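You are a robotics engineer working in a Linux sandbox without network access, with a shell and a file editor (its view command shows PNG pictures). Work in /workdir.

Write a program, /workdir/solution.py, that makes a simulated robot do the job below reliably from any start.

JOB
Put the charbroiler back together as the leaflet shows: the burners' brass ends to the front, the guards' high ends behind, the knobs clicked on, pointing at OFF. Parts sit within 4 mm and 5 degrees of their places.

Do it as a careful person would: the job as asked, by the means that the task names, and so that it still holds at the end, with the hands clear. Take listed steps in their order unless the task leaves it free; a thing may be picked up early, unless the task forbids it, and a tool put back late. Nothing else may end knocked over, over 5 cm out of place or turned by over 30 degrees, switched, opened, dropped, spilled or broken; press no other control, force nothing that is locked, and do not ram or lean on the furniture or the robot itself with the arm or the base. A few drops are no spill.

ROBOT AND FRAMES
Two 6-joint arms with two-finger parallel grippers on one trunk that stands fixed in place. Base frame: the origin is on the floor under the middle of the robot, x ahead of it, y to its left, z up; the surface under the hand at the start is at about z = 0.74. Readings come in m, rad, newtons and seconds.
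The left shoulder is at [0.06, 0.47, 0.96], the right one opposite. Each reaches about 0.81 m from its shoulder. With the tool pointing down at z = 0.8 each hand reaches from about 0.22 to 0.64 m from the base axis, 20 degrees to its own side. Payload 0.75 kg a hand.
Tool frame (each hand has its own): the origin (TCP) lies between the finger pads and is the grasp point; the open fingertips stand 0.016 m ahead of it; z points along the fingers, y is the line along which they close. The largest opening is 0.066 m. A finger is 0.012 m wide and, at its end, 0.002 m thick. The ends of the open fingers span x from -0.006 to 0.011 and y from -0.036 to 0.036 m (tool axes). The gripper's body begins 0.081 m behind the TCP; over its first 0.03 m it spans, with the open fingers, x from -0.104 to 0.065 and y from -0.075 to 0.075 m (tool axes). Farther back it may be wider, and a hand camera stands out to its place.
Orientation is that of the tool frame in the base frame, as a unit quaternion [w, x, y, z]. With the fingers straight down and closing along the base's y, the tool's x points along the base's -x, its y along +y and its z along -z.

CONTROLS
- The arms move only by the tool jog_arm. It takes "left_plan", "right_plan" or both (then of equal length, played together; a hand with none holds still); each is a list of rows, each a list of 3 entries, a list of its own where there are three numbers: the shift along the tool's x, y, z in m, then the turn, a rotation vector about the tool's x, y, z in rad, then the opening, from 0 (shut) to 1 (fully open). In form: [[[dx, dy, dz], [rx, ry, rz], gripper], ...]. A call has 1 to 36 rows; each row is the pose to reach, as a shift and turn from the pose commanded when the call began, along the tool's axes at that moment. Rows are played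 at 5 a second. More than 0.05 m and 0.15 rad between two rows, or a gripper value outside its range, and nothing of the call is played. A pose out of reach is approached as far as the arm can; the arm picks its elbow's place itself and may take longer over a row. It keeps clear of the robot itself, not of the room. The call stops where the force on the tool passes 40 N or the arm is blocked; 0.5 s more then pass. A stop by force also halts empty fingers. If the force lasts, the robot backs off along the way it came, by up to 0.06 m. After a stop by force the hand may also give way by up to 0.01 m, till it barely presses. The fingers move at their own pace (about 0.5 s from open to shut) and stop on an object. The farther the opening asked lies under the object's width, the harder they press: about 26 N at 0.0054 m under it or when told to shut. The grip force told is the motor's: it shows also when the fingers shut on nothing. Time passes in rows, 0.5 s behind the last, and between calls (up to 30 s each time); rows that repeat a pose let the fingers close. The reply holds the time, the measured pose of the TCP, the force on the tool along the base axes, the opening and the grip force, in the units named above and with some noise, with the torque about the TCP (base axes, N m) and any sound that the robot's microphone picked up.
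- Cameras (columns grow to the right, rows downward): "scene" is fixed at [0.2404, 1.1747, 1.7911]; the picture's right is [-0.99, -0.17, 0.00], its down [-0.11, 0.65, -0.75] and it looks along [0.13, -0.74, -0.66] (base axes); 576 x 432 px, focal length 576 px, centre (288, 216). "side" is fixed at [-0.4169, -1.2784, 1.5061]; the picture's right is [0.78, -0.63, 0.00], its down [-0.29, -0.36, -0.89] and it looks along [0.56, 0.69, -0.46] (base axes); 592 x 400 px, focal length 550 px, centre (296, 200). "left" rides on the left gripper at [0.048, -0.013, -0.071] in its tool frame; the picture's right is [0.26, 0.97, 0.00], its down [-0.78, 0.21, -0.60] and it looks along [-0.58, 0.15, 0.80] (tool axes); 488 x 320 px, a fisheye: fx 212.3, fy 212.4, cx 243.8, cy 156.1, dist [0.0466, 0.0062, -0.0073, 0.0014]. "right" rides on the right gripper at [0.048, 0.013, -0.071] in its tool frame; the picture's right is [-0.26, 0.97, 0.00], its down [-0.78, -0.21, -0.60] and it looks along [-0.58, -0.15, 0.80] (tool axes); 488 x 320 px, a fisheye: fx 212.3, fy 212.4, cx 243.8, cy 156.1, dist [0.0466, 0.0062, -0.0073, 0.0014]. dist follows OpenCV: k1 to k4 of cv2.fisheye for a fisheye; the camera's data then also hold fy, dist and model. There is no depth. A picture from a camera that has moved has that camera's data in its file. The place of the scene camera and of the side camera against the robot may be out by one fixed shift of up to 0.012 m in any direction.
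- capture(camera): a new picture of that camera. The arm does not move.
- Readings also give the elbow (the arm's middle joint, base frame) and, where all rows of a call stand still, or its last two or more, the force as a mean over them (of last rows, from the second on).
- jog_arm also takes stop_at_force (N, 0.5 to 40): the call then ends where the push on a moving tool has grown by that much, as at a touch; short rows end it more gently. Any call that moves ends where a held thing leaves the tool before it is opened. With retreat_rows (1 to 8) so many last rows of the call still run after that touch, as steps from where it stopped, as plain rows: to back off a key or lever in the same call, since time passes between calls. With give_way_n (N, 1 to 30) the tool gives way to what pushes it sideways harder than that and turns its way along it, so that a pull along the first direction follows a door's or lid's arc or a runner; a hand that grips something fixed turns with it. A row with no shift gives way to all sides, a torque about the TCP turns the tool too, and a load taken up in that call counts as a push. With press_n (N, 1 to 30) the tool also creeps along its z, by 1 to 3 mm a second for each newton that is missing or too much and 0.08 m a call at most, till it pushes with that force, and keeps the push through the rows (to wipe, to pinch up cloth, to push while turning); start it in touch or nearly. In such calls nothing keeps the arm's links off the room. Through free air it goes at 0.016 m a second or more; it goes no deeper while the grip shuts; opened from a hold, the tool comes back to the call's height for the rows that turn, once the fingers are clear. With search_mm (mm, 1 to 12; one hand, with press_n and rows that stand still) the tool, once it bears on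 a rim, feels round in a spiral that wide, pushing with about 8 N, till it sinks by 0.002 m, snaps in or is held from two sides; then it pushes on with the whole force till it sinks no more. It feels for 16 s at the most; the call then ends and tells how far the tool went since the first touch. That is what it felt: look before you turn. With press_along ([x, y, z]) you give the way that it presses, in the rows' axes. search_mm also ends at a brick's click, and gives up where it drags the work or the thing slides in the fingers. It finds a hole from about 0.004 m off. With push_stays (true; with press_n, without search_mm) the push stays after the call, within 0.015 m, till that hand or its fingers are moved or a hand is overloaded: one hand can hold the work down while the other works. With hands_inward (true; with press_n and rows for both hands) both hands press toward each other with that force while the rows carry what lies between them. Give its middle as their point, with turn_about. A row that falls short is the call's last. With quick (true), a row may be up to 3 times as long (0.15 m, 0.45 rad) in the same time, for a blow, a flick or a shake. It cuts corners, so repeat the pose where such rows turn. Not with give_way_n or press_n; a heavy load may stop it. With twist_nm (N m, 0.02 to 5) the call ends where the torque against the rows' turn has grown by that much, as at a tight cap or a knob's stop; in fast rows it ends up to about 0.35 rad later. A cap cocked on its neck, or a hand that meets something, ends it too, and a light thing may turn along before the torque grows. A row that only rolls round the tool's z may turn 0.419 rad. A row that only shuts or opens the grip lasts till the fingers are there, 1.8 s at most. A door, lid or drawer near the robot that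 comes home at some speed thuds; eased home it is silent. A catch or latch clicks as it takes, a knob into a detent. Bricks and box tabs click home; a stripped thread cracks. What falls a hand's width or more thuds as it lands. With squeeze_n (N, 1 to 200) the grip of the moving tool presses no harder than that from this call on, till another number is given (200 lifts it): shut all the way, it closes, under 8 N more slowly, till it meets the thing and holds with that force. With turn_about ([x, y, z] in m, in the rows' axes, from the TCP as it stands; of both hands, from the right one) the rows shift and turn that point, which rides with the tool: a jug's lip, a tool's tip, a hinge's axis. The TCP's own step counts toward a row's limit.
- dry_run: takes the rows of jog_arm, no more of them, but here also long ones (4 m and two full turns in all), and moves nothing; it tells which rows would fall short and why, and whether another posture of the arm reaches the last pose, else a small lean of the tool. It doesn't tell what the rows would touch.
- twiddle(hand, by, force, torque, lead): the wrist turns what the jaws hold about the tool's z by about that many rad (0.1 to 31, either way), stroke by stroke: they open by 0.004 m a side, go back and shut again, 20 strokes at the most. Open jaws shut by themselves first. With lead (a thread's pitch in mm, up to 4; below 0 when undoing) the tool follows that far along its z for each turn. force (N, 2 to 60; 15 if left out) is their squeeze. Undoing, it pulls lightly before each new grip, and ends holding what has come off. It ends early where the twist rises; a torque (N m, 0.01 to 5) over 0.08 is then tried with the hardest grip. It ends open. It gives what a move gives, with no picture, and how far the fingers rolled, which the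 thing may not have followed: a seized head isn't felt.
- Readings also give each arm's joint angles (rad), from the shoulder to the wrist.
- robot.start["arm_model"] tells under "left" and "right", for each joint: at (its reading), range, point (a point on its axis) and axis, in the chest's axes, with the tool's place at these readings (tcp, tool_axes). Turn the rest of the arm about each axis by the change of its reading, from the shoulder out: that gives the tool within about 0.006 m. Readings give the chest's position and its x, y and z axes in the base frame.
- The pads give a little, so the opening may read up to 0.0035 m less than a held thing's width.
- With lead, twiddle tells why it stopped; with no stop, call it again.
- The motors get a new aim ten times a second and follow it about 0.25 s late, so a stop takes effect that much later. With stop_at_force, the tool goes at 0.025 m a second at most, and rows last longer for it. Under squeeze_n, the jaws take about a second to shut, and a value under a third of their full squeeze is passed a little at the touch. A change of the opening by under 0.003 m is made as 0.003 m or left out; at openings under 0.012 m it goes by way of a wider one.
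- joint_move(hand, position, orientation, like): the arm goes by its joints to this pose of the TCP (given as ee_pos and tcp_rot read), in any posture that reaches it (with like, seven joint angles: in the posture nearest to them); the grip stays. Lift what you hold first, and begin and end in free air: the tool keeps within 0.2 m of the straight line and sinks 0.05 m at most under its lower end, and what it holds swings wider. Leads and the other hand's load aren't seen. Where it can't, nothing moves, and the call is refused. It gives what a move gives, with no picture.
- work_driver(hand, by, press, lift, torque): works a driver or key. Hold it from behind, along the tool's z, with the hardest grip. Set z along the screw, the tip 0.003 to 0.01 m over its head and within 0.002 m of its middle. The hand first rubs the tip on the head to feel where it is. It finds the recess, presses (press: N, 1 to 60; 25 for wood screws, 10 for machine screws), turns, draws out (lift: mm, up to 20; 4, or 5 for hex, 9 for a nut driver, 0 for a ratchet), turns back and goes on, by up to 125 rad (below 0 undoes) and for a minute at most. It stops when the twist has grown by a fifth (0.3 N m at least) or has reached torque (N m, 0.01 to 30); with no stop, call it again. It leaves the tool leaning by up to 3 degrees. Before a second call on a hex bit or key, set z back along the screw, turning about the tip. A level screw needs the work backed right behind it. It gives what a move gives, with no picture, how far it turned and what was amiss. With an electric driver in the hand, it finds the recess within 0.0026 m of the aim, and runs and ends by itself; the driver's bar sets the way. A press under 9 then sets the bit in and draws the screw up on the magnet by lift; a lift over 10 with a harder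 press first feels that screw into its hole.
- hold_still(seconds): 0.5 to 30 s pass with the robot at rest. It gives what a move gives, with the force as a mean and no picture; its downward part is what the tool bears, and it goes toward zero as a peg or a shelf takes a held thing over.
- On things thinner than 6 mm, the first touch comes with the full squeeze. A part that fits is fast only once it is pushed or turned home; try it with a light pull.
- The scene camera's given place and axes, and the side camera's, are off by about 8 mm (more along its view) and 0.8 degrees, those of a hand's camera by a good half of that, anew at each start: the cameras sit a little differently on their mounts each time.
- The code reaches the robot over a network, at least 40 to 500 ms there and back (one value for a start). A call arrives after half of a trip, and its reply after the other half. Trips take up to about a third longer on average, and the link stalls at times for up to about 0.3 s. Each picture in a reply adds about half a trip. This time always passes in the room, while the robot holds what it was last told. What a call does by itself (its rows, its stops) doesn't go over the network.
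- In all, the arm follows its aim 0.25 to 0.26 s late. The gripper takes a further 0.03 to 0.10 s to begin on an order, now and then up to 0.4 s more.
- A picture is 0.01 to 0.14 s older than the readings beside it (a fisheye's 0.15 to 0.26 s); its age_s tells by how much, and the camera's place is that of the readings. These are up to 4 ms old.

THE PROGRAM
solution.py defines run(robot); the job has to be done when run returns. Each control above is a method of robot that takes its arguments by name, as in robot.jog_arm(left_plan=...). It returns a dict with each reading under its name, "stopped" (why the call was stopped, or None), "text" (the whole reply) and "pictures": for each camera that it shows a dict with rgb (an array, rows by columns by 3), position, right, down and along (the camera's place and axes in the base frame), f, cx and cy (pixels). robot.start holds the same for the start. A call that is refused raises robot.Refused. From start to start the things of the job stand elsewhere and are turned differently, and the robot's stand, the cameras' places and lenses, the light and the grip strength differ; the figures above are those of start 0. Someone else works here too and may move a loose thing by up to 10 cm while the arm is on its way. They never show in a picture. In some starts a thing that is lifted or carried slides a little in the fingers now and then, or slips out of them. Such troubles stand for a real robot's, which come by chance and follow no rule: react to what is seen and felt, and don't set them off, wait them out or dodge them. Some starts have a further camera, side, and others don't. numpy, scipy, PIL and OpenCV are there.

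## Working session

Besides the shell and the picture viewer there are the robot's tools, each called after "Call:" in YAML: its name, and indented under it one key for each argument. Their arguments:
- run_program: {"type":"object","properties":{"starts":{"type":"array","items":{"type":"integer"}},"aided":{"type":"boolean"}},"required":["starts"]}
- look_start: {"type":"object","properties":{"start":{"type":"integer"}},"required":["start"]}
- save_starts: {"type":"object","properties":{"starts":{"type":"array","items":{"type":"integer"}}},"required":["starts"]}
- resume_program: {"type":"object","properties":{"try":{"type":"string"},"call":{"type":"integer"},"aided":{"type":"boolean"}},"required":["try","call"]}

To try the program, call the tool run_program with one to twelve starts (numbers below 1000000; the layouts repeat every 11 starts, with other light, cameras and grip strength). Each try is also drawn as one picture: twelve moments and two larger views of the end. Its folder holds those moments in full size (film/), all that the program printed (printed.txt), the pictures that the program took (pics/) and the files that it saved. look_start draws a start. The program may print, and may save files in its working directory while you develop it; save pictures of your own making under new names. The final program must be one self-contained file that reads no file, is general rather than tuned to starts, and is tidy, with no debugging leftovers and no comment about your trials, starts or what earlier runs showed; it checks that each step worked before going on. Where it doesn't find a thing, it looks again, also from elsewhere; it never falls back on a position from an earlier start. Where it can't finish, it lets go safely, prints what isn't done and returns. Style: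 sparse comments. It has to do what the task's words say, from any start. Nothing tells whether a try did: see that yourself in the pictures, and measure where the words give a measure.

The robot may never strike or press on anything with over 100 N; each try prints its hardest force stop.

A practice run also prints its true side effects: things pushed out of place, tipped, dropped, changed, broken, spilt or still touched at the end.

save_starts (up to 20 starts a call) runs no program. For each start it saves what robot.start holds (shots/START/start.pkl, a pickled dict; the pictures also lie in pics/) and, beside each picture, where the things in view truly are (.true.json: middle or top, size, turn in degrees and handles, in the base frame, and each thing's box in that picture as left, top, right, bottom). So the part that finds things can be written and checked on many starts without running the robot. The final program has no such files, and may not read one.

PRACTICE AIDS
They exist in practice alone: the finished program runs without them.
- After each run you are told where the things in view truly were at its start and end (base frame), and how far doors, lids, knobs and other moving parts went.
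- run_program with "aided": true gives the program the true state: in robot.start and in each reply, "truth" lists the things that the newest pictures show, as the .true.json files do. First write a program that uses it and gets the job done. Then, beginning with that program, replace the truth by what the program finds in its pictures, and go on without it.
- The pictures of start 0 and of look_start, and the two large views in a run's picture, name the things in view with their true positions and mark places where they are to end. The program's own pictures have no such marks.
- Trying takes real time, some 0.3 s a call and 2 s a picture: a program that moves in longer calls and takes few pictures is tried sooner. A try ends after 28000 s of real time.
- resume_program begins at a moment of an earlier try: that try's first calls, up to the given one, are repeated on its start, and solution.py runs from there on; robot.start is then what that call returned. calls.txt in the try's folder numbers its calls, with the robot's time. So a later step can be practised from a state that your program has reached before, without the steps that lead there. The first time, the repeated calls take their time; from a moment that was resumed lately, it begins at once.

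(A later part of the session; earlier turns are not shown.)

```bash
cd /workdir && wc -l src/* && cat src/h_job.py
```

```text
   174 src/a_geom.py
   184 src/b_shapes.py
   215 src/c_vision.py
   101 src/d_search.py
   304 src/e_arm.py
   278 src/f_bench.py
   350 src/g_plan.py
   432 src/h_job.py
  2038 total


# ---------------------------------------------------------------- the job

# Hand poses as x, y (to the hand's own side), z, yaw and forward lean.
PARK = (0.26, 0.50, 1.08, 0, 0)
SURVEY = ((0.33, 0.14, 1.06, -50, 0), (0.44, 0.10, 1.08, 0, 10), (0.30, 0.20, 1.06, -20, -10),
          (0.36, 0.36, 1.08, -95, 5), (0.56, 0.34, 1.08, 0, 15), (0.42, 0.38, 1.08, 0, 0),
          (0.28, 0.40, 1.08, 0, -15), (0.30, 0.62, 1.08, 0, -5), (0.48, 0.62, 1.08, 0, 10), (0.60, 0.46, 1.08, 0, 15))
FARTHER = ((0.66, 0.50, 1.03, -20, 25), (0.67, 0.36, 1.05, 0, 30), (0.62, 0.22, 1.07, 10, 30),
           (0.45, 0.45, 1.0, 60, 0), (0.36, 0.55, 1.0, -60, 0), (0.30, 0.28, 1.02, 40, -10))


def posture(arm, x, y, z, yaw, lean):
    return arm.joints(frame((x, y * arm.side, z), rz(yaw * arm.side * DEG) @ ry(-lean * DEG) @ DOWN))


def differs(a, b, shift, turn):
    d = untwist(inv(a) @ b)
    return norm(d[:3]) > shift * MM or norm(d[3:]) > turn * DEG


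class Job:
    def __init__(self, robot):
        self.bench = Bench(robot)

    def holder(self):
        return next((arm for arm in self.bench.arms if arm.part), None)

    def loose(self, kind):
        return [part for part in self.bench.parts if part.kind is kind and part.seat is None]

    def free_seats(self, kind):
        """The seats to fill next: from the sides to the middle, which leaves the hand most room."""
        free = [k for k in range(len(kind.seats)) if all(p.seat != k for p in self.bench.parts if p.kind is kind)]
        return [k for k in free if kind is KNOB or k // 2 == free[0] // 2]

    # getting about

    def travel(self, arm, q):
        arm.anchor()
        arm.move(find_route(self.bench, arm, q))

    def park(self, arm):
        if norm(arm.q - posture(arm, *PARK)) > 0.3:
            self.travel(arm, posture(arm, *PARK))

    def go(self, arm, q):
        for other in self.bench.arms:
            if other is not arm:
                self.park(other)
        self.travel(arm, q)

    # finding things

    def survey(self):
        bench, views = self.bench, []
        for arm in bench.arms:
            arm.anchor()
            arm.move([posture(arm, *PARK)])
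        guesses = bench.guess_body()[:5]
        for arm in bench.arms:
            shots = []
            for place in SURVEY:
                arm.move([posture(arm, *place)])
                shots.append((arm.q, bench.capture(arm.hand)))
            arm.move([posture(arm, *PARK)])
            bench.find_mount(arm, [pic for _, pic in shots[:4]])
            for _, pic in shots:
                bench.hide_fingers(pic, arm)
            if not any(bench.adopt(arm, shots, body) for body in guesses):
                raise Halted('the charbroiler was not found')
            guesses = [bench.body]
            views += bench.views_of(arm, shots)
        bench.search_table(views)
        if any(map(bench.missing, KINDS)):
            bench.search_table(views + self.tour(itertools.product(bench.arms, FARTHER)))
        bench.set_bounds()

    def tour(self, stops):
        views = []
        for arm, place in stops:
            if arm.grip < 1:
                arm.set_fingers(FULL_OPENING)
            self.go(arm, posture(arm, *place))
            views.append(self.bench.look(arm))
        return views

    def look_round(self, near=None):
        """Looks for the parts that are missing: about a place, or everywhere."""
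        bench = self.bench
        stops = list(itertools.product(bench.arms, SURVEY + FARTHER))
        if near is not None:
            away = lambda stop: norm(carry(stop[0].tool(posture(*stop[:1], *stop[1])), np.array([-0.1, 0, 0.28])) - near)
            nearest = sorted(stops, key=away)[:5]
            stops = [stop for stop in stops if stop in nearest]
        bench.search_table(self.tour(stops))

    def confirm(self, part, arm):
        """Looks at a part before touching it; False if it lies so differently that the plan must change."""
        planned, kind = part.pose, part.kind
        variants = [frame(R=rz(a * DEG)) for a in range(0, 360, 45 if kind is KNOB and part.level else 360)]
        along = 1.5 if kind is GUARD else 10
        doubt = spread((along, 10, 1), (0.5, 0.5, 20 if kind is KNOB else 4)) if part.level else spread(1.5, 1)
        found = self.bench.measure(part, arm, self.bench.look(arm), doubt, variants, 0.4 if part.level else 0.3)
        moved = np.abs(kind.misfit(part.pose, planned)).max() > 8 * MM
        if not found or moved and kind is GUARD:
            raise Lost(part, 'is not where it was seen')
        return not moved

    # taking

    def fetch(self, kind):
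        """Takes the handiest loose part, or draws one closer."""
        bench = self.bench
        awkward = {part: min(strain(arm.joints(part.pose @ kind.grasps)).min() for arm in bench.arms)
                   for part in self.loose(kind)}
        parts = sorted(awkward, key=lambda part: (part.on_table(), awkward[part]))
        if not parts[0].on_table():
            parts = parts[:1]
        for limit in (1.5 if kind in (GRATE, RADIANT) else 6, np.inf):
            for part in parts:
                drawing = limit < np.inf and part.on_table() and kind is not KNOB
                steps = [] if drawing and awkward[part] > limit else Plan(bench, part, self.free_seats(kind)).steps
                if steps:
                    return self.carry_out(self.take, part, steps[0])
                rake = Rake(bench, part) if drawing else None
                if rake and rake.tools:
                    return self.rake(part, rake)
        raise Halted(f'no {kind.name} can be taken')

    def take(self, part, stance):
        bench, arm, kind = self.bench, stance.arm, part.kind
        relative = inv(part.pose) @ stance.pose @ stance.grasp
        goal = lambda height: shifted(part.pose @ relative, height * way_out(part.pose @ relative))
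        arm.set_fingers(stance.opening)
        self.go(arm, arm.joints(shifted(goal(0), stance.hover * UP)))
        if not self.confirm(part, arm):
            return
        above = kind.shape.high[2] - carry(relative, FINGERTIP)[2] + 9 * MM
        arm.creep(goal(above))
        if not bench.measure(part, arm, bench.look(arm), spread((2, 2, 1), (0.5, 0.5, 6 if kind is KNOB else 1)), least=0.37):
            raise Lost(part, 'is not where it was seen')
        arm.creep(goal(above - 5 * MM), upright=0.5, tolerance=MM)
        arm.creep(goal(0), tolerance=1.2 * MM, touching=True)
        if arm.tool()[2, 3] - goal(0)[2, 3] > 4 * MM:
            raise Halted(f'the fingers did not get down beside a {kind.name}')
        arm.set_fingers(0)
        if abs(arm.opening - stance.width) > 5.5 * MM:
            arm.set_fingers(stance.opening)
            raise Halted(f'the fingers missed a {kind.name}')
        gripped, lift = goal(0), [goal(12 * MM), shifted(goal(0), stance.hover * UP)]
        if part.on_table():
            part.home = part.pose
        arm.hold(part, inv(stance.grasp), stance.width)
        for tool in lift:
            arm.creep(tool)
        bench.look(arm)
        if arm.load_support < 0.25:
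            raise Lost(part, 'did not come up with the hand')
        if kind is GRATE and differs(arm.held, arm.taken, 8, 7):
            arm.creep(gripped, touching=True)
            self.let_go(arm, stance)
            raise Lost(part, 'was not taken by its middle')

    def rake(self, part, rake):
        bench, arm, planned = self.bench, rake.arm, part.pose
        arm.set_fingers(rake.opening)
        self.go(arm, arm.joints(shifted(rake.tools[0], 45 * MM * UP)))
        if not self.confirm(part, arm):
            return
        tools = part.pose @ inv(planned) @ np.array(rake.tools)
        above = part.pose[2, 3] + part.kind.shape.high[2] - carry(tools[0], FINGERTIP)[2] + 9 * MM
        arm.creep(shifted(tools[0], max(above, 14 * MM) * UP), upright=0.5, tolerance=2 * MM)
        arm.creep(tools[0], tolerance=2 * MM if rake.gripping else np.inf, touching=True)
        if rake.gripping:
            arm.set_fingers(0)
        arm.move(arm.joints(tools[1:]), SLOW, touching=True)
        arm.set_fingers(rake.opening)
        part.pose = shifted(part.pose, rake.shift)
        arm.creep(shifted(tools[-1], 55 * MM * UP))
        lags = [frame(-share * rake.shift @ part.pose[:3, :3], rz(a * DEG)) for share in (0, 0.2, 0.4, 0.6) for a in (0, -20, 20)]
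        if not bench.measure(part, arm, bench.look(arm), spread((12, 10, 1), (0.5, 0.5, 7)), lags, 0.47):
            raise Lost(part, 'did not follow the fingers')

    # putting

    @staticmethod
    def lead(arm, pose, **options):
        arm.creep(pose @ inv(arm.held), pose[:3, 3], touching=True, **options)

    def line_up(self, arm, pose, tolerance):
        for _ in range(4):
            arm.creep(pose @ inv(arm.held), pose[:3, 3], 0.4, tolerance)
            self.bench.look(arm)
            if arm.wrenched():
                raise Halted(f'a {arm.part.kind.name} met something on its way')
            if np.abs(arm.part.kind.misfit(arm.part.pose, pose) * (1, 1, 0.4)).max() < 1.2 * tolerance:
                break

    def square_up(self, arm, seat):
        """Leads a guard, its front a little low, against the back plate, which sets it level and shows where it lies."""
        at = lambda back: seat @ frame((back * MM, 0, 35 * MM), ry(-2 * DEG))
        self.line_up(arm, at(-7), 1.5 * MM)
        for pose in map(at, (8, 13, 18)):
            self.lead(arm, pose)
            if (inv(pose) @ arm.part.pose)[0, 3] < -3 * MM:
                break
        lying, pads = inv(seat) @ arm.part.pose, frame((inv(seat) @ arm.tool() @ PADS)[:3, 3])
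        lying = pads @ frame(R=ry(np.arcsin(lying[2, 0]))) @ inv(pads) @ lying
        lying[0, 3] = 1.5 * MM
        arm.hold(arm.part, inv(arm.tool()) @ seat @ lying, arm.width)

    def hang(self, arm, stance):
        """Sets the raised leg of a tilted guard on its wall, and slides it across until it drops astride."""
        axes = stance.spot.pose[:3, :3] * (1, np.sign(stance.pose[2, 1]), 1)
        at = lambda *offset: shifted(stance.pose, axes @ offset * MM)
        self.square_up(arm, at(0, -3, 0))
        self.lead(arm, at(2, -4, 20))
        self.line_up(arm, at(0, -4, 17), MM)
        for pose in (at(0.5, -4, 8), at(0.5, 4, 8), at(1, 2, -1)):
            self.lead(arm, pose)
        self.bench.look(arm)
        if GUARD.misfit(arm.part.pose, stance.pose)[:, 2].max() > 7 * MM:
            raise Halted('a guard caught on its wall')

    def caught(self, arm, stance, gate):
        self.bench.look(arm)
        return arm.part.kind.misfit(arm.part.pose, stance.pose)[:, 2].max() > gate - 3.5 * MM or arm.wrenched()

    def tuck(self, arm, stance, gate):
        """Lowers the back end past its guide first and slides it to the wall, so that the front end clears its own.
        An arm too weak to undo a tilt lets the part swing in the fingers instead."""
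        seat, kind, tilt = stance.spot.pose, arm.part.kind, 2.5 * DEG * arm.can_lift(arm.q)
        inward = -np.sign(kind.seats[stance.spot.seat][1, 3]) * (kind is GRATE)
        for aside in np.array([0, 2, -2]) + 2.5 * inward:
            poses = [seat @ frame(np.array([back, aside, up]) * MM + gate * UP, ry(pitch)) @ inv(seat) @ stance.pose
                     for back, up, pitch in ((-4, 9, tilt), (-4, -5, tilt), (5.5, -5, tilt), (4, -9.5, 0))]
            self.line_up(arm, poses[0], 1.5 * MM)
            for pose in poses[1:]:
                self.lead(arm, pose)
            if not self.caught(arm, stance, gate):
                return
        raise Halted(f'a {kind.name} keeps catching at an end')

    def thread(self, arm, stance, gate):
        """Lowers the load between two cheeks. Where it catches, it is rubbed sideways, then tried anew."""
        kind, held, along = arm.part.kind, arm.held, 0
        at = lambda height, aside=0: shifted(stance.approach(kind, height), stance.pose[:3, :3] @ (along, aside, 0))
        depth = max(gate - 9 * MM, -MM)
        for _ in range(3):
            self.line_up(arm, at(gate + 4 * MM), 0.8 * MM)
            self.lead(arm, at(depth))
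            if gate < 4 * MM or not self.caught(arm, stance, gate):
                return
            misfit = kind.misfit(arm.part.pose, at(depth))
            toward = -np.sign(misfit[misfit[:, 2].argmax(), 1])
            for aside in (3.5 * MM * toward, -3.5 * MM * toward, 0):
                self.lead(arm, at(depth, aside))
            if not self.caught(arm, stance, gate):
                return
            if differs(arm.held, held, 8, 10):
                break
            along += np.clip(0.3 * (misfit[0, 2] - misfit[1, 2]), -2 * MM, 2 * MM) * (kind is TROUGH)
        raise Halted(f'a {kind.name} keeps catching at a side')

    def lower(self, arm, stance):
        """Lowers the load through each guide of its seat."""
        kind, home = arm.part.kind, stance.pose
        raised = carry(home, kind.shape.corners)[:, 2].min() - stance.spot.pose[2, 3]
        for k, gate in enumerate(kind.gates - raised):
            if k == 0 and kind is not TROUGH:
                self.tuck(arm, stance, gate)
            elif gate > MM:
                self.thread(arm, stance, gate)
            else:
                return self.line_up(arm, home, 0.8 * MM)
        if kind is GRATE:
            home = shifted(home, 2 * MM * stance.spot.back)
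            self.lead(arm, shifted(home, 3 * MM * UP), upright=0.4, tolerance=0.8 * MM)
        self.lead(arm, home)

    def press_on(self, arm, seat):
        """Sets a knob on its stem and pushes until it snaps home."""
        for force, search in ((20, 3), (26, 5), (30, 7)):
            if arm.part.pose[2, 3] > seat[2, 3] + 5 * MM or force == 30:
                self.line_up(arm, shifted(seat, (KNOB.gates[0] + 3 * MM) * UP), 0.7 * MM)
            reply = arm.send([arm.command] * 4, press_n=force, press_along=(-arm.tool()[2, :3]).tolist(), search_mm=search)
            self.bench.look(arm)
            if 'snap' in reply['text'].partition('heard')[2]:
                return
        raise Halted('a knob does not snap onto its stem')

    def put(self, part, stance):
        bench, arm, seat, kind = self.bench, stance.arm, stance.spot.seat, part.kind
        at = lambda height: shifted(stance.pose, height * UP)
        self.go(arm, arm.joints(stance.approach(kind, stance.hover) @ inv(arm.held)))
        bench.look(arm)
        if differs(arm.held, inv(stance.grasp), 4, 4):
            return
        if seat is None:
            self.line_up(arm, at(9 * MM), 2 * MM)
            self.lead(arm, at(0), tolerance=1.5 * MM)
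        elif kind is KNOB:
            self.press_on(arm, stance.pose)
        elif kind is GUARD:
            self.hang(arm, stance)
        else:
            self.lower(arm, stance)
        self.let_go(arm, stance)
        part.pose = min((stance.spot.pose @ turn for turn in kind.turns), key=lambda T: norm(T - stance.pose))
        part.level = seat is None
        if seat is None:
            if not bench.measure(part, arm, bench.look(arm), spread((4, 4, 1), (0.5, 0.5, 4))):
                raise Lost(part, 'is not where it was set down')
        elif self.sits(part, arm):
            part.seat = seat

    @staticmethod
    def let_go(arm, stance):
        arm.hold(None)
        arm.set_fingers(stance.opening)
        tool = arm.tool()
        arm.creep(shifted(tool, 25 * MM * way_out(tool)), touching=True)
        arm.creep(shifted(tool, max(stance.hover, 45 * MM) * UP))

    def sits(self, part, arm):
        """Whether a part that has been let go over its seat lies in it."""
        bench, kind, wanted = self.bench, part.kind, part.pose
        for q in viewpoints(bench, arm, part)[:2]:
            self.travel(arm, q)
            part.pose = wanted
            if bench.measure(part, arm, bench.look(arm), spread((2, 2.5, 1.5), (4, 1, 1.2)), kind.perches(), 0.28):
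                if np.abs(kind.misfit(part.pose, wanted)).max() < 3.4 * MM and not differs(part.pose, wanted, 3.6, 4.5):
                    part.pose = levelled(part.pose, wanted[2, 3])
                    return True
        return False

    # the whole

    def recover(self, trouble):
        """Gets the hands back into free air, and finds a lost part again."""
        bench = self.bench
        for arm in bench.arms:
            if isinstance(trouble, Lost) and arm.part is trouble.part:
                arm.hold(None)
            if arm.tool()[2, 3] < 1.0:
                try:
                    arm.creep(shifted(arm.tool(), 45 * MM * way_out(arm.tool())), touching=True)
                except Halted:
                    continue
        if isinstance(trouble, Lost):
            bench.parts.remove(trouble.part)
            self.look_round(trouble.part.pose[:3, 3])

    @staticmethod
    def carry_out(step, part, stance):
        """A grasp with which a step fails is shunned in later plans."""
        try:
            step(part, stance)
        except Halted:
            part.spoilt.append((stance.arm, stance.grasp))
            raise

    def advance(self, kind):
        holder = self.holder()
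        if holder:
            unsure = kind is GUARD and differs(holder.held, holder.taken, 4, 3.5)
            plans = (Plan(self.bench, holder.part, seats).steps for seats in (self.free_seats(kind), [])[int(unsure):])
            steps = next((steps for steps in plans if steps), None)
            if not steps:
                raise Halted(f'there is nowhere to put the {kind.name}')
            self.carry_out(self.put, holder.part, steps[0])
        elif self.loose(kind):
            self.fetch(kind)
        else:
            self.look_round()
            if not self.loose(kind):
                raise Halted(f'a {kind.name} is missing')

    def install(self, kind):
        """Seats all parts of a kind; False if too much goes wrong."""
        setbacks, trouble = 0, None
        for _ in range(12 * len(kind.seats)):
            try:
                if trouble:
                    pending, trouble = trouble, None
                    self.recover(pending)
                self.advance(kind)
            except Halted as error:
                print(str(error)[:90])
                setbacks, trouble = setbacks + 1, error
            if not self.free_seats(kind) or setbacks > 6:
                break
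        return not self.free_seats(kind)

    def set_down(self, arm):
        """Frees a hand: its load goes to a resting place, or else straight down until it bears."""
        part = arm.part
        steps = Plan(self.bench, part, []).steps
        if steps and self.attempt(self.put, part, steps[0]) and not arm.part:
            return
        drop = 0
        while min(self.bench.gap(part.points() - drop * UP, part), part.points()[:, 2].min() - drop - TABLE) > 3 * MM:
            drop += 2 * MM
        self.attempt(self.lead, arm, shifted(part.pose, -(drop + 3 * MM) * UP))
        arm.hold(None)
        arm.set_fingers(arm.opening + 8 * MM)
        arm.creep(shifted(arm.tool(), 60 * MM * way_out(arm.tool())), touching=True)

    @staticmethod
    def attempt(step, *arguments):
        try:
            step(*arguments)
        except Halted as error:
            print(error)
            return False
        return True

    def run(self):
        if self.attempt(self.survey):
            all(map(self.install, KINDS))
            if self.holder():
                self.attempt(self.set_down, self.holder())
            for arm in self.bench.arms:
                self.attempt(self.park, arm)
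        left = [f'{kind.name}s' for kind in KINDS if self.free_seats(kind)]
        print('not done: ' + ', '.join(left) if left else 'all parts are in place')


def run(robot):
    Job(robot).run()
```

```bash
cd /workdir && cat src/g_plan.py
```

```text
# ---------------------------------------------------------------- planning

def way_out(tool):
    """The steepest way that keeps the fingers on their own sides of a part."""
    return unit(UP - tool[:3, 1] * tool[2, 1])


def strain(q):
    """How awkward postures are: stretched out, or near a joint's limit."""
    near = np.maximum(1 - np.minimum(q - LOWEST, HIGHEST - q) / (0.3, 0.2, 0.3, 0.3, 0.45, 0.3), 0)
    stretched = np.maximum(ELBOW_SET + 0.95 - q[..., 2], 0) / 0.4
    return np.where(allowed(q, -0.06), 2 * (near ** 2).sum(-1) + 3 * stretched ** 2, np.inf)


def rolled(angle, height):
    return frame(height * UP) @ frame(R=rx(angle)) @ frame(-height * UP)


class Stance:
    """One way to have a part at a spot: by which arm and grasp, how wide the fingers open there
    and how far above it the hand moves freely."""

    def __init__(self, spot, pose, arm, grasp, width):
        self.spot, self.pose, self.arm, self.grasp, self.width = spot, pose, arm, grasp, width
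        self.opening = self.hover = None

    def approach(self, kind, height):
        """The part's pose on its way down to here."""
        berth = kind.berth if self.spot.seat is not None and height > 26 * MM else 0
        return shifted(self.pose, height * UP - berth * self.spot.back)

    def rate(self, bench, part, slack):
        """Works out opening and hover, and tells how risky the stance is. With slack the hand may graze things."""
        arm, tool, seated = self.arm, self.pose @ self.grasp, self.spot.seat is not None
        postures = arm.joints(np.array([shifted(tool, h * MM * way_out(tool)) for h in (0, 12, 30)]))
        if not allowed(postures).all():
            return np.inf
        margin = 0.5 * MM - slack
        for gap in np.array([2.5, 3.5, 5] if part.kind is GRATE else [2.5, 3.5, 5, 7]) * MM:
            opening, room = min(self.width + 2 * gap, FULL_OPENING), gap
            for k, q in enumerate(postures):
                room = min(room, bench.room(arm, q, opening, part, reach=room) + (2.5 * MM if k == 0 else 0))
                if room <= margin:
                    break
            if room <= margin:
                break
            margin, self.opening = room, opening
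        if self.opening is None:
            return np.inf
        raised = self.pose[2, 3] - self.spot.pose[2, 3]
        need = 6 * MM if seated else bench.gap(carry(self.pose, part.kind.points) + 12 * MM * UP, part, 8 * MM) - 2 * MM
        for hover in (part.kind.gates[0] + 14 * MM - raised if seated else 50 * MM) + np.arange(7) * 12 * MM:
            q = arm.joints(self.approach(part.kind, hover) @ self.grasp)
            if allowed(q) and bench.room(arm, q, self.opening, part, inv(self.grasp), 7 * MM) > need - slack:
                self.hover = hover
                return (max(4 * MM - margin, 0) / (2 * MM)) ** 2
        return np.inf


class Spot:
    """A place where a part may rest, with the cost of each way to lie there, arm and grasp."""

    def __init__(self, bench, weight, pose, ways, grasps, widths, seat=None):
        self.arms, self.pose, self.grasps, self.widths, self.seat = bench.arms, pose, grasps, widths, seat
        self.poses, self.back = np.array([pose @ T for T, _ in ways]), bench.body[:3, 0]
        tools = self.poses[:, None] @ grasps
        own = np.array([np.broadcast_to(cost, len(grasps)) for _, cost in ways])
        own = np.where(self.blocked(bench.body, tools), np.inf, own)
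        postures = np.stack([arm.joints(tools) for arm in self.arms], 1)
        self.cost = strain(postures) + own[:, None]
        self.least = self.cost.min(0)
        self.postures = np.take_along_axis(postures, self.cost.argmin(0)[None, ..., None], 0)[0]
        self.weak = effort(self.postures, weight) > np.array([[arm.stall - 0.002] for arm in self.arms])
        self.stances = {}

    def leg(self, onward):
        """Costs of carrying the part on from here. An arm too weak to lift it can only reach farther out,
        and has little height for turning it round."""
        change = onward.postures - self.postures
        rise = np.maximum(-change[..., 1], 0)
        stuck = (rise > 0.07) | (self.pose[2, 3] < TABLE + 0.02)
        toil = np.where(stuck, np.inf, 1 + (rise / 0.025) ** 2 + 5 * (np.abs(change[..., 5]) > 2.8))
        return self.least + onward.least + np.where(self.weak, toil, 0)

    @staticmethod
    def blocked(body, tools):
        """A quick test for a hand in the robot's stand or in a side of the firebox."""
        corners = np.c_[HAND_CORNERS, np.ones(len(HAND_CORNERS))].T
        x, y, z = np.moveaxis((tools @ corners)[..., :3, :], -2, 0)
        stand = (x < STAND[0] + 10 * MM) & (np.abs(y) < STAND[1]) & (z < STAND[2] + 10 * MM)
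        x, y, z = np.moveaxis((inv(body) @ tools @ corners)[..., :3, :], -2, 0) / MM
        wall = (np.abs(x) < 135) & (np.abs(y) > INNER - 2) & (np.abs(y) < OUTER + 2) & (z < WALL_TOP + 2)
        return (stand | wall).any(-1)

    def stance(self, bench, part, slack, arm, grasp):
        """The best stance for an arm and grasp, or None if checking it has changed its cost."""
        key = self.cost[:, arm, grasp].argmin(), arm, grasp
        if key not in self.stances:
            self.stances[key] = Stance(self, self.poses[key[0]], self.arms[arm], self.grasps[grasp], self.widths[grasp])
            risk = self.stances[key].rate(bench, part, slack)
            if risk:
                self.cost[key] += risk
                self.least[arm, grasp] = self.cost[:, arm, grasp].min()
                return None
        return self.stances[key]


class Plan:
    """The cheapest way to bring a part to one of the given seats, directly or by way of a resting place.
    Without seats, the cheapest way to set it down."""
    RELAY, LIMIT = 2.5, 25

    def __init__(self, bench, part, seats, slack=0.0):
        self.bench, self.part = bench, part
        kind, arms = part.kind, bench.arms
        holder = next((arm for arm in arms if arm.part is part), None)
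        grasps, widths, costs = kind.grasps, kind.widths, kind.grasp_costs
        if holder:
            grasps, widths = np.array([inv(holder.held), *grasps]), np.r_[holder.width, widths]
            costs = np.r_[0, costs]
        shunned = np.zeros((len(arms), len(grasps)))
        for arm, grasp in part.spoilt:
            shunned[arms.index(arm)] += 3 * (norm((grasps - grasp)[:, :3] / (0.5, 0.5, 0.5, 20 * MM), axis=(1, 2)) < 1)
        spot = lambda pose, ways, seat=None: Spot(bench, kind.weight, pose, ways, grasps, widths, seat)
        touch = carry(kind.grasps[len(kind.grasps) // 2], FINGERTIP)[2] + 4 * MM
        start = spot(part.pose, [(rolled(t, touch), self.tilt_cost(t, widths)) for t in kind.tilts])
        if holder:
            start.least[:] = np.inf
            start.least[arms.index(holder), 0] = 0
            start.postures[:], start.weak[:] = holder.q, not holder.can_lift(holder.q)
        ends = [spot(bench.body @ kind.seats[k], self.ways_in(), k) for k in seats]
        relays = [spot(pose, [(np.eye(4), self.RELAY / 2 + cost)]) for pose, cost in self.shelves()]
        if holder and part.home is not None:
            relays.append(spot(part.home, [(np.eye(4), self.RELAY)]))
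        routes = [(start, end) for end in ends or relays] + [(start, relay, end) for relay in relays for end in ends]
        self.cost, self.steps = np.inf, []
        queue = [(0, k) for k in range(len(routes))]
        while queue:
            spots = routes[queue[0][1]]
            legs = [a.leg(b) + costs + shunned * (not (holder and b.seat is None)) for a, b in zip(spots, spots[1:])]
            cost = sum(leg.min() for leg in legs)
            if cost > self.LIMIT + 6 * slack / MM:
                heapq.heappop(queue)
            elif cost > queue[0][0]:
                heapq.heapreplace(queue, (cost, queue[0][1]))
            else:
                choices = [np.unravel_index(leg.argmin(), leg.shape) for leg in legs]
                wanted = [(s, c) for k, c in enumerate(choices) for s in spots[k:k + 2]][bool(holder):]
                if all(s.stance(bench, part, slack, *c) for s, c in wanted[::-1]):
                    self.cost, self.steps = cost, [s.stance(bench, part, slack, *c) for s, c in wanted]
                    break

    @staticmethod
    def tilt_cost(tilt, widths):
        return np.where(widths * abs(tilt) > 13 * MM, np.inf, (tilt * (widths + 40 * MM) / (11 * MM)) ** 2)

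    def ways_in(self):
        kind, ways = self.part.kind, []
        for turn, (roll, shift, height) in itertools.product(kind.turns, kind.askew):
            T = frame((0, shift, 0), rx(roll)) @ turn
            cost = (roll / (9 * DEG)) ** 2 + (height / (10 * MM)) ** 2 + (height > 7 * MM)
            ways.append((shifted(T, (height - carry(T, kind.shape.corners)[:, 2].min()) * UP), cost))
        return ways

    def shelves(self):
        kind = self.part.kind
        places = both_ways((50,) if kind is KNOB else (0, 35, 70))
        for y, yaw in itertools.product(places, range(0, 360, 90) if kind is KNOB else (90, 270)):
            pose = self.bench.body @ flat(kind.shelf, y * MM, yaw * DEG, LEDGE * MM)
            if self.bench.gap(carry(pose, kind.points) + 4 * MM * UP, self.part, 4 * MM) > 2 * MM:
                yield pose, (y / 70) ** 2 / 2


class Rake:
    """A way to draw a part that lies too far off or too near. Lengthwise it is gripped, if the hand reaches so far.
    Sideways the fingertips are set behind an edge of it: open ones keep it straight, shut ones reach farther."""
    OPEN = [(56 * MM, 0, offset) for offset in (0, -15, 15)]
    SHUT = [(0, yaw, offset) for offset in (0, -40, 40, -80, 80) for yaw in (0, -20, 20)]

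    def __init__(self, bench, part):
        self.bench, self.part, self.known = bench, part, {}
        self.arm = min(bench.arms, key=lambda arm: norm(arm.shoulder - part.pose[:3, 3]))
        self.points = part.points() + 2 * MM * UP
        self.spare = bench.gap(self.points, part, 14 * MM) - MM
        if self.across(np.zeros(3)):
            return
        for length in sorted(both_ways(range(3, 37, 3)), key=abs):
            way = [part.pose[:3, 0] * 0.01 * k * np.sign(length) for k in range(abs(length) + 1)]
            near = self.awkward(way[-1]) < min(0.02, self.awkward(0) - 0.01)
            if all(map(self.free, way)) and (near or self.across(way[-1])) and self.tow(way):
                return
        self.tools = []

    def places(self, way):
        return [shifted(self.part.pose, step) for step in way[:-1:3] + way[-1:]]

    def tow(self, way):
        kind, places = self.part.kind, self.places(way)
        holds, opening = kind.tows, min(kind.tow_width + 14 * MM, FULL_OPENING)
        levers = (holds @ PADS)[:, 0, 3] * (0.3 + abs(unit(way[-1] - way[0]) @ self.part.pose[:3, 1]))
        costs = np.mean([strain(self.arm.joints(place @ holds)) for place in places], 0)
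        costs += 3 * (1 + holds[:, 2, 2]) + (levers / 0.04) ** 2
        for k in np.argsort(costs)[:min((costs < 7).sum(), 200)]:
            tools = np.array(places) @ holds[k]
            rooms = (self.bench.room(self.arm, q, opening, self.part, reach=3 * MM) for q in self.arm.joints(tools))
            if all(room > 2.5 * MM for room in rooms):
                self.tools, self.shift, self.opening, self.gripping = list(tools), way[-1], opening, True
                return True
        return False

    def free(self, shift):
        return self.bench.gap(self.points + shift, self.part, 14 * MM) > self.spare

    def awkward(self, shift):
        place = self.part.pose[:3, 3] + shift
        easy = 0.42 if self.part.kind is GRATE else 0.55
        return max(norm((place - self.arm.shoulder)[:2]) - easy, 0) + max(0.31 - place[0], 0)

    def across(self, start):
        ways = []
        for side, slant in itertools.product(SIDES, both_ways((0, 15, 30))):
            step, way = self.part.pose[:3, :3] @ rz(slant * DEG) @ (0, side * 0.01, 0), [start]
            while self.awkward(way[-1] + step) < self.awkward(way[-1]) and self.free(way[-1] + step):
                way.append(way[-1] + step)
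            if self.awkward(way[-1]) < min(0.06, self.awkward(0) - 0.01):
                ways.append((self.awkward(way[-1]) + abs(slant) / 3000, side, way))
        ways.sort(key=lambda w: w[0])
        if self.part.kind is not RADIANT:
            return any(self.tow(way[:count]) for count in (40, 22, 15, 9) for _, _, way in ways)
        return (any(self.choose(way, side, self.OPEN) for _, side, way in ways)
                or any(self.choose(way[:6], side, self.SHUT) for _, side, way in ways))

    def choose(self, way, side, styles):
        places = self.places(way)
        for opening, yaw, offset in styles:
            hooks = [frame((offset * MM, 0, 0)) @ self.hooks(side, opening, yaw + turn) for turn in (90, 270)]
            self.tools = min((self.follow(places, poses, opening) for poses in hooks), key=lambda f: f[0])[1]
            if self.tools:
                self.shift, self.opening, self.gripping = way[-1], opening, False
                return True
        return False

    def hooks(self, side, opening, yaw):
        """Tool poses on the part, one for each lean."""
        if (side, opening, yaw) not in self.known:
            kind, poses = self.part.kind, []
            fingers = np.vstack(fingers_at(opening, FINGER_EDGES[FINGER_EDGES[:, 2] > -0.02]))
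            for lean in range(-48, 49, 4):
                R = rz(yaw * DEG) @ ry(lean * DEG) @ DOWN
                depths = (frame(np.array([0, -14 * side, z - 2]) * MM - R @ FINGERTIP, R) for z in range(11, 60))
                poses.append(next(T for T in depths if kind.shape.distance(carry(T, fingers)).min() > -2.5 * MM))
            self.known[side, opening, yaw] = np.array(poses)
        return self.known[side, opening, yaw]

    def follow(self, places, hooks, opening):
        total, tools = 0, []
        for place in places:
            postures = self.arm.joints(place @ hooks)
            costs = strain(postures) + 3 * (1 + hooks[:, 2, 2])
            clear = (k for k in np.argsort(costs) if costs[k] < np.inf
                     and self.bench.room(self.arm, postures[k], opening, self.part, reach=5 * MM) > 4 * MM)
            k = next(clear, None)
            if k is None:
                return np.inf, []
            total, tools = total + costs[k], tools + [place @ hooks[k]]
        return total, tools


def find_route(bench, arm, goal, margin=20 * MM):
    """Joint angles that take the hand and its load to the goal, up and over what is in the way."""
    room = lambda q, reach: bench.room(arm, q, arm.opening, arm.part, arm.held, reach)
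    stop = lambda q: (q, arm.tool(q)[:3, 3], room(q, margin) - 1.5 * MM)

    def free(a, b, widening=0.15):
        length = arm.stride(a[0], b[0])
        if b[0][1] < a[0][1] - 0.004 and not (arm.can_lift(a[0]) and arm.can_lift(b[0])):
            return False
        spans = [(0, length)]
        for low, high in spans:
            middle = (low + high) / 2
            q = a[0] + (b[0] - a[0]) * middle / max(length, MM)
            place = arm.tool(q)[:3, 3]
            need = min(margin, *(least + widening * norm(place - p) for _, p, least in (a, b)))
            spare = room(q, need + 30 * MM) - need
            if spare < 0:
                return False
            step = max(spare, 5 * MM)
            spans += [span for span in ((low, middle - step), (middle + step, high)) if span[0] < span[1]]
        return True

    def ladder(q, climbing):
        rungs = [stop(q)]
        for _ in range(8):
            last, tool = rungs[-1][0], shifted(arm.tool(rungs[-1][0]), 30 * MM * UP)
            wrist = tool[:3, 3] - HAND * tool[:3, 2] - arm.shoulder
            q = arm.joints(shifted(tool, -unit(wrist) * max(norm(wrist) - 0.585, 0)))
            if (q[1] < last[1]) == climbing and not (arm.can_lift(last) and arm.can_lift(q)):
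                q = with_shoulder(last, last[1], 30 * MM)
            rung = stop(q)
            if not allowed(q, 0.1) or not 0.01 < np.abs(q - last).max() < 1 or rung[2] < min(rungs[0][2], 4 * MM):
                break
            if not (free(rungs[-1], rung, 0) if climbing else free(rung, rungs[-1], 0)):
                break
            rungs.append(rung)
        return rungs

    def drawn_in(q):
        return stop(np.r_[q[0], 0.1, 1.4, q[3:]])

    if goal[1] < arm.q[1] and not arm.can_lift(arm.q):
        goal = with_shoulder(goal, arm.q[1], 0)
    if free(stop(arm.q), stop(goal)):
        return [goal]
    out, back = ladder(arm.q, True), ladder(goal, False)
    pairs = sorted(itertools.product(range(len(out)), range(len(back))), key=sum)
    for shares in ((), (0.5,), (0, 1)):
        for i, j in pairs:
            hubs = [drawn_in(out[i][0] + (back[j][0] - out[i][0]) * share) for share in shares]
            stops = [out[i], *hubs, back[j]]
            if all(hub[2] > 0.8 * margin for hub in hubs) and all(map(free, stops, stops[1:])):
                # Stopping twice at a corner keeps the arm from cutting it.
                return [q for q, _, _ in out[1:i + 1] + stops[i == 0:] + back[:j + 1][::-1]]
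    if margin > 10 * MM:
        return find_route(bench, arm, goal, margin / 2)
    raise Halted(f'the {arm.hand} arm has no clear way')


def viewpoints(bench, arm, part):
    """Postures near the present one, first those from which the camera would place a part's ends best."""
    tool, shape, rated = arm.tool(), part.kind.shape, []
    pic = Picture(bench.robot.start['pictures'][arm.hand])
    bench.hide_fingers(pic, arm)
    axes = rz(yaw_of(tool))
    ends = np.vstack([adjoint(frame(-end))[:3] for end in part.kind.ends(np.eye(4))])
    for away, aside, up, tip in itertools.product((0, 60, 120), (0, -70, 70), (0, 50), (0, -15, 15)):
        q = arm.joints(shifted(tool, axes @ (away, aside, up) * MM) @ frame(R=ry(tip * DEG)))
        if allowed(q, -0.05) and bench.room(arm, q, arm.opening) > 12 * MM:
            into = inv(arm.camera(q))
            edges = Edges(pic, shape, into @ part.pose, [(BODY, into @ bench.body)], spacing=8)
            if len(edges) > 15:
                info = edges.J.T @ (edges.J * edges.weights(0, np.full(len(edges), 0.3), 1)[:, None])
                doubt = np.trace(ends @ np.linalg.inv(info + np.linalg.inv(spread(5, 3))) @ ends.T) ** 0.5
                rated.append((doubt / MM + 0.1 * strain(q) + arm.stride(arm.q, q), q))
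    chosen = []
    for _, q in sorted(rated, key=lambda r: r[0]):
        if all(norm(arm.camera(q)[:3, 3] - arm.camera(other)[:3, 3]) > 55 * MM for other in chosen):
            chosen.append(q)
    return chosen or [arm.q]
```

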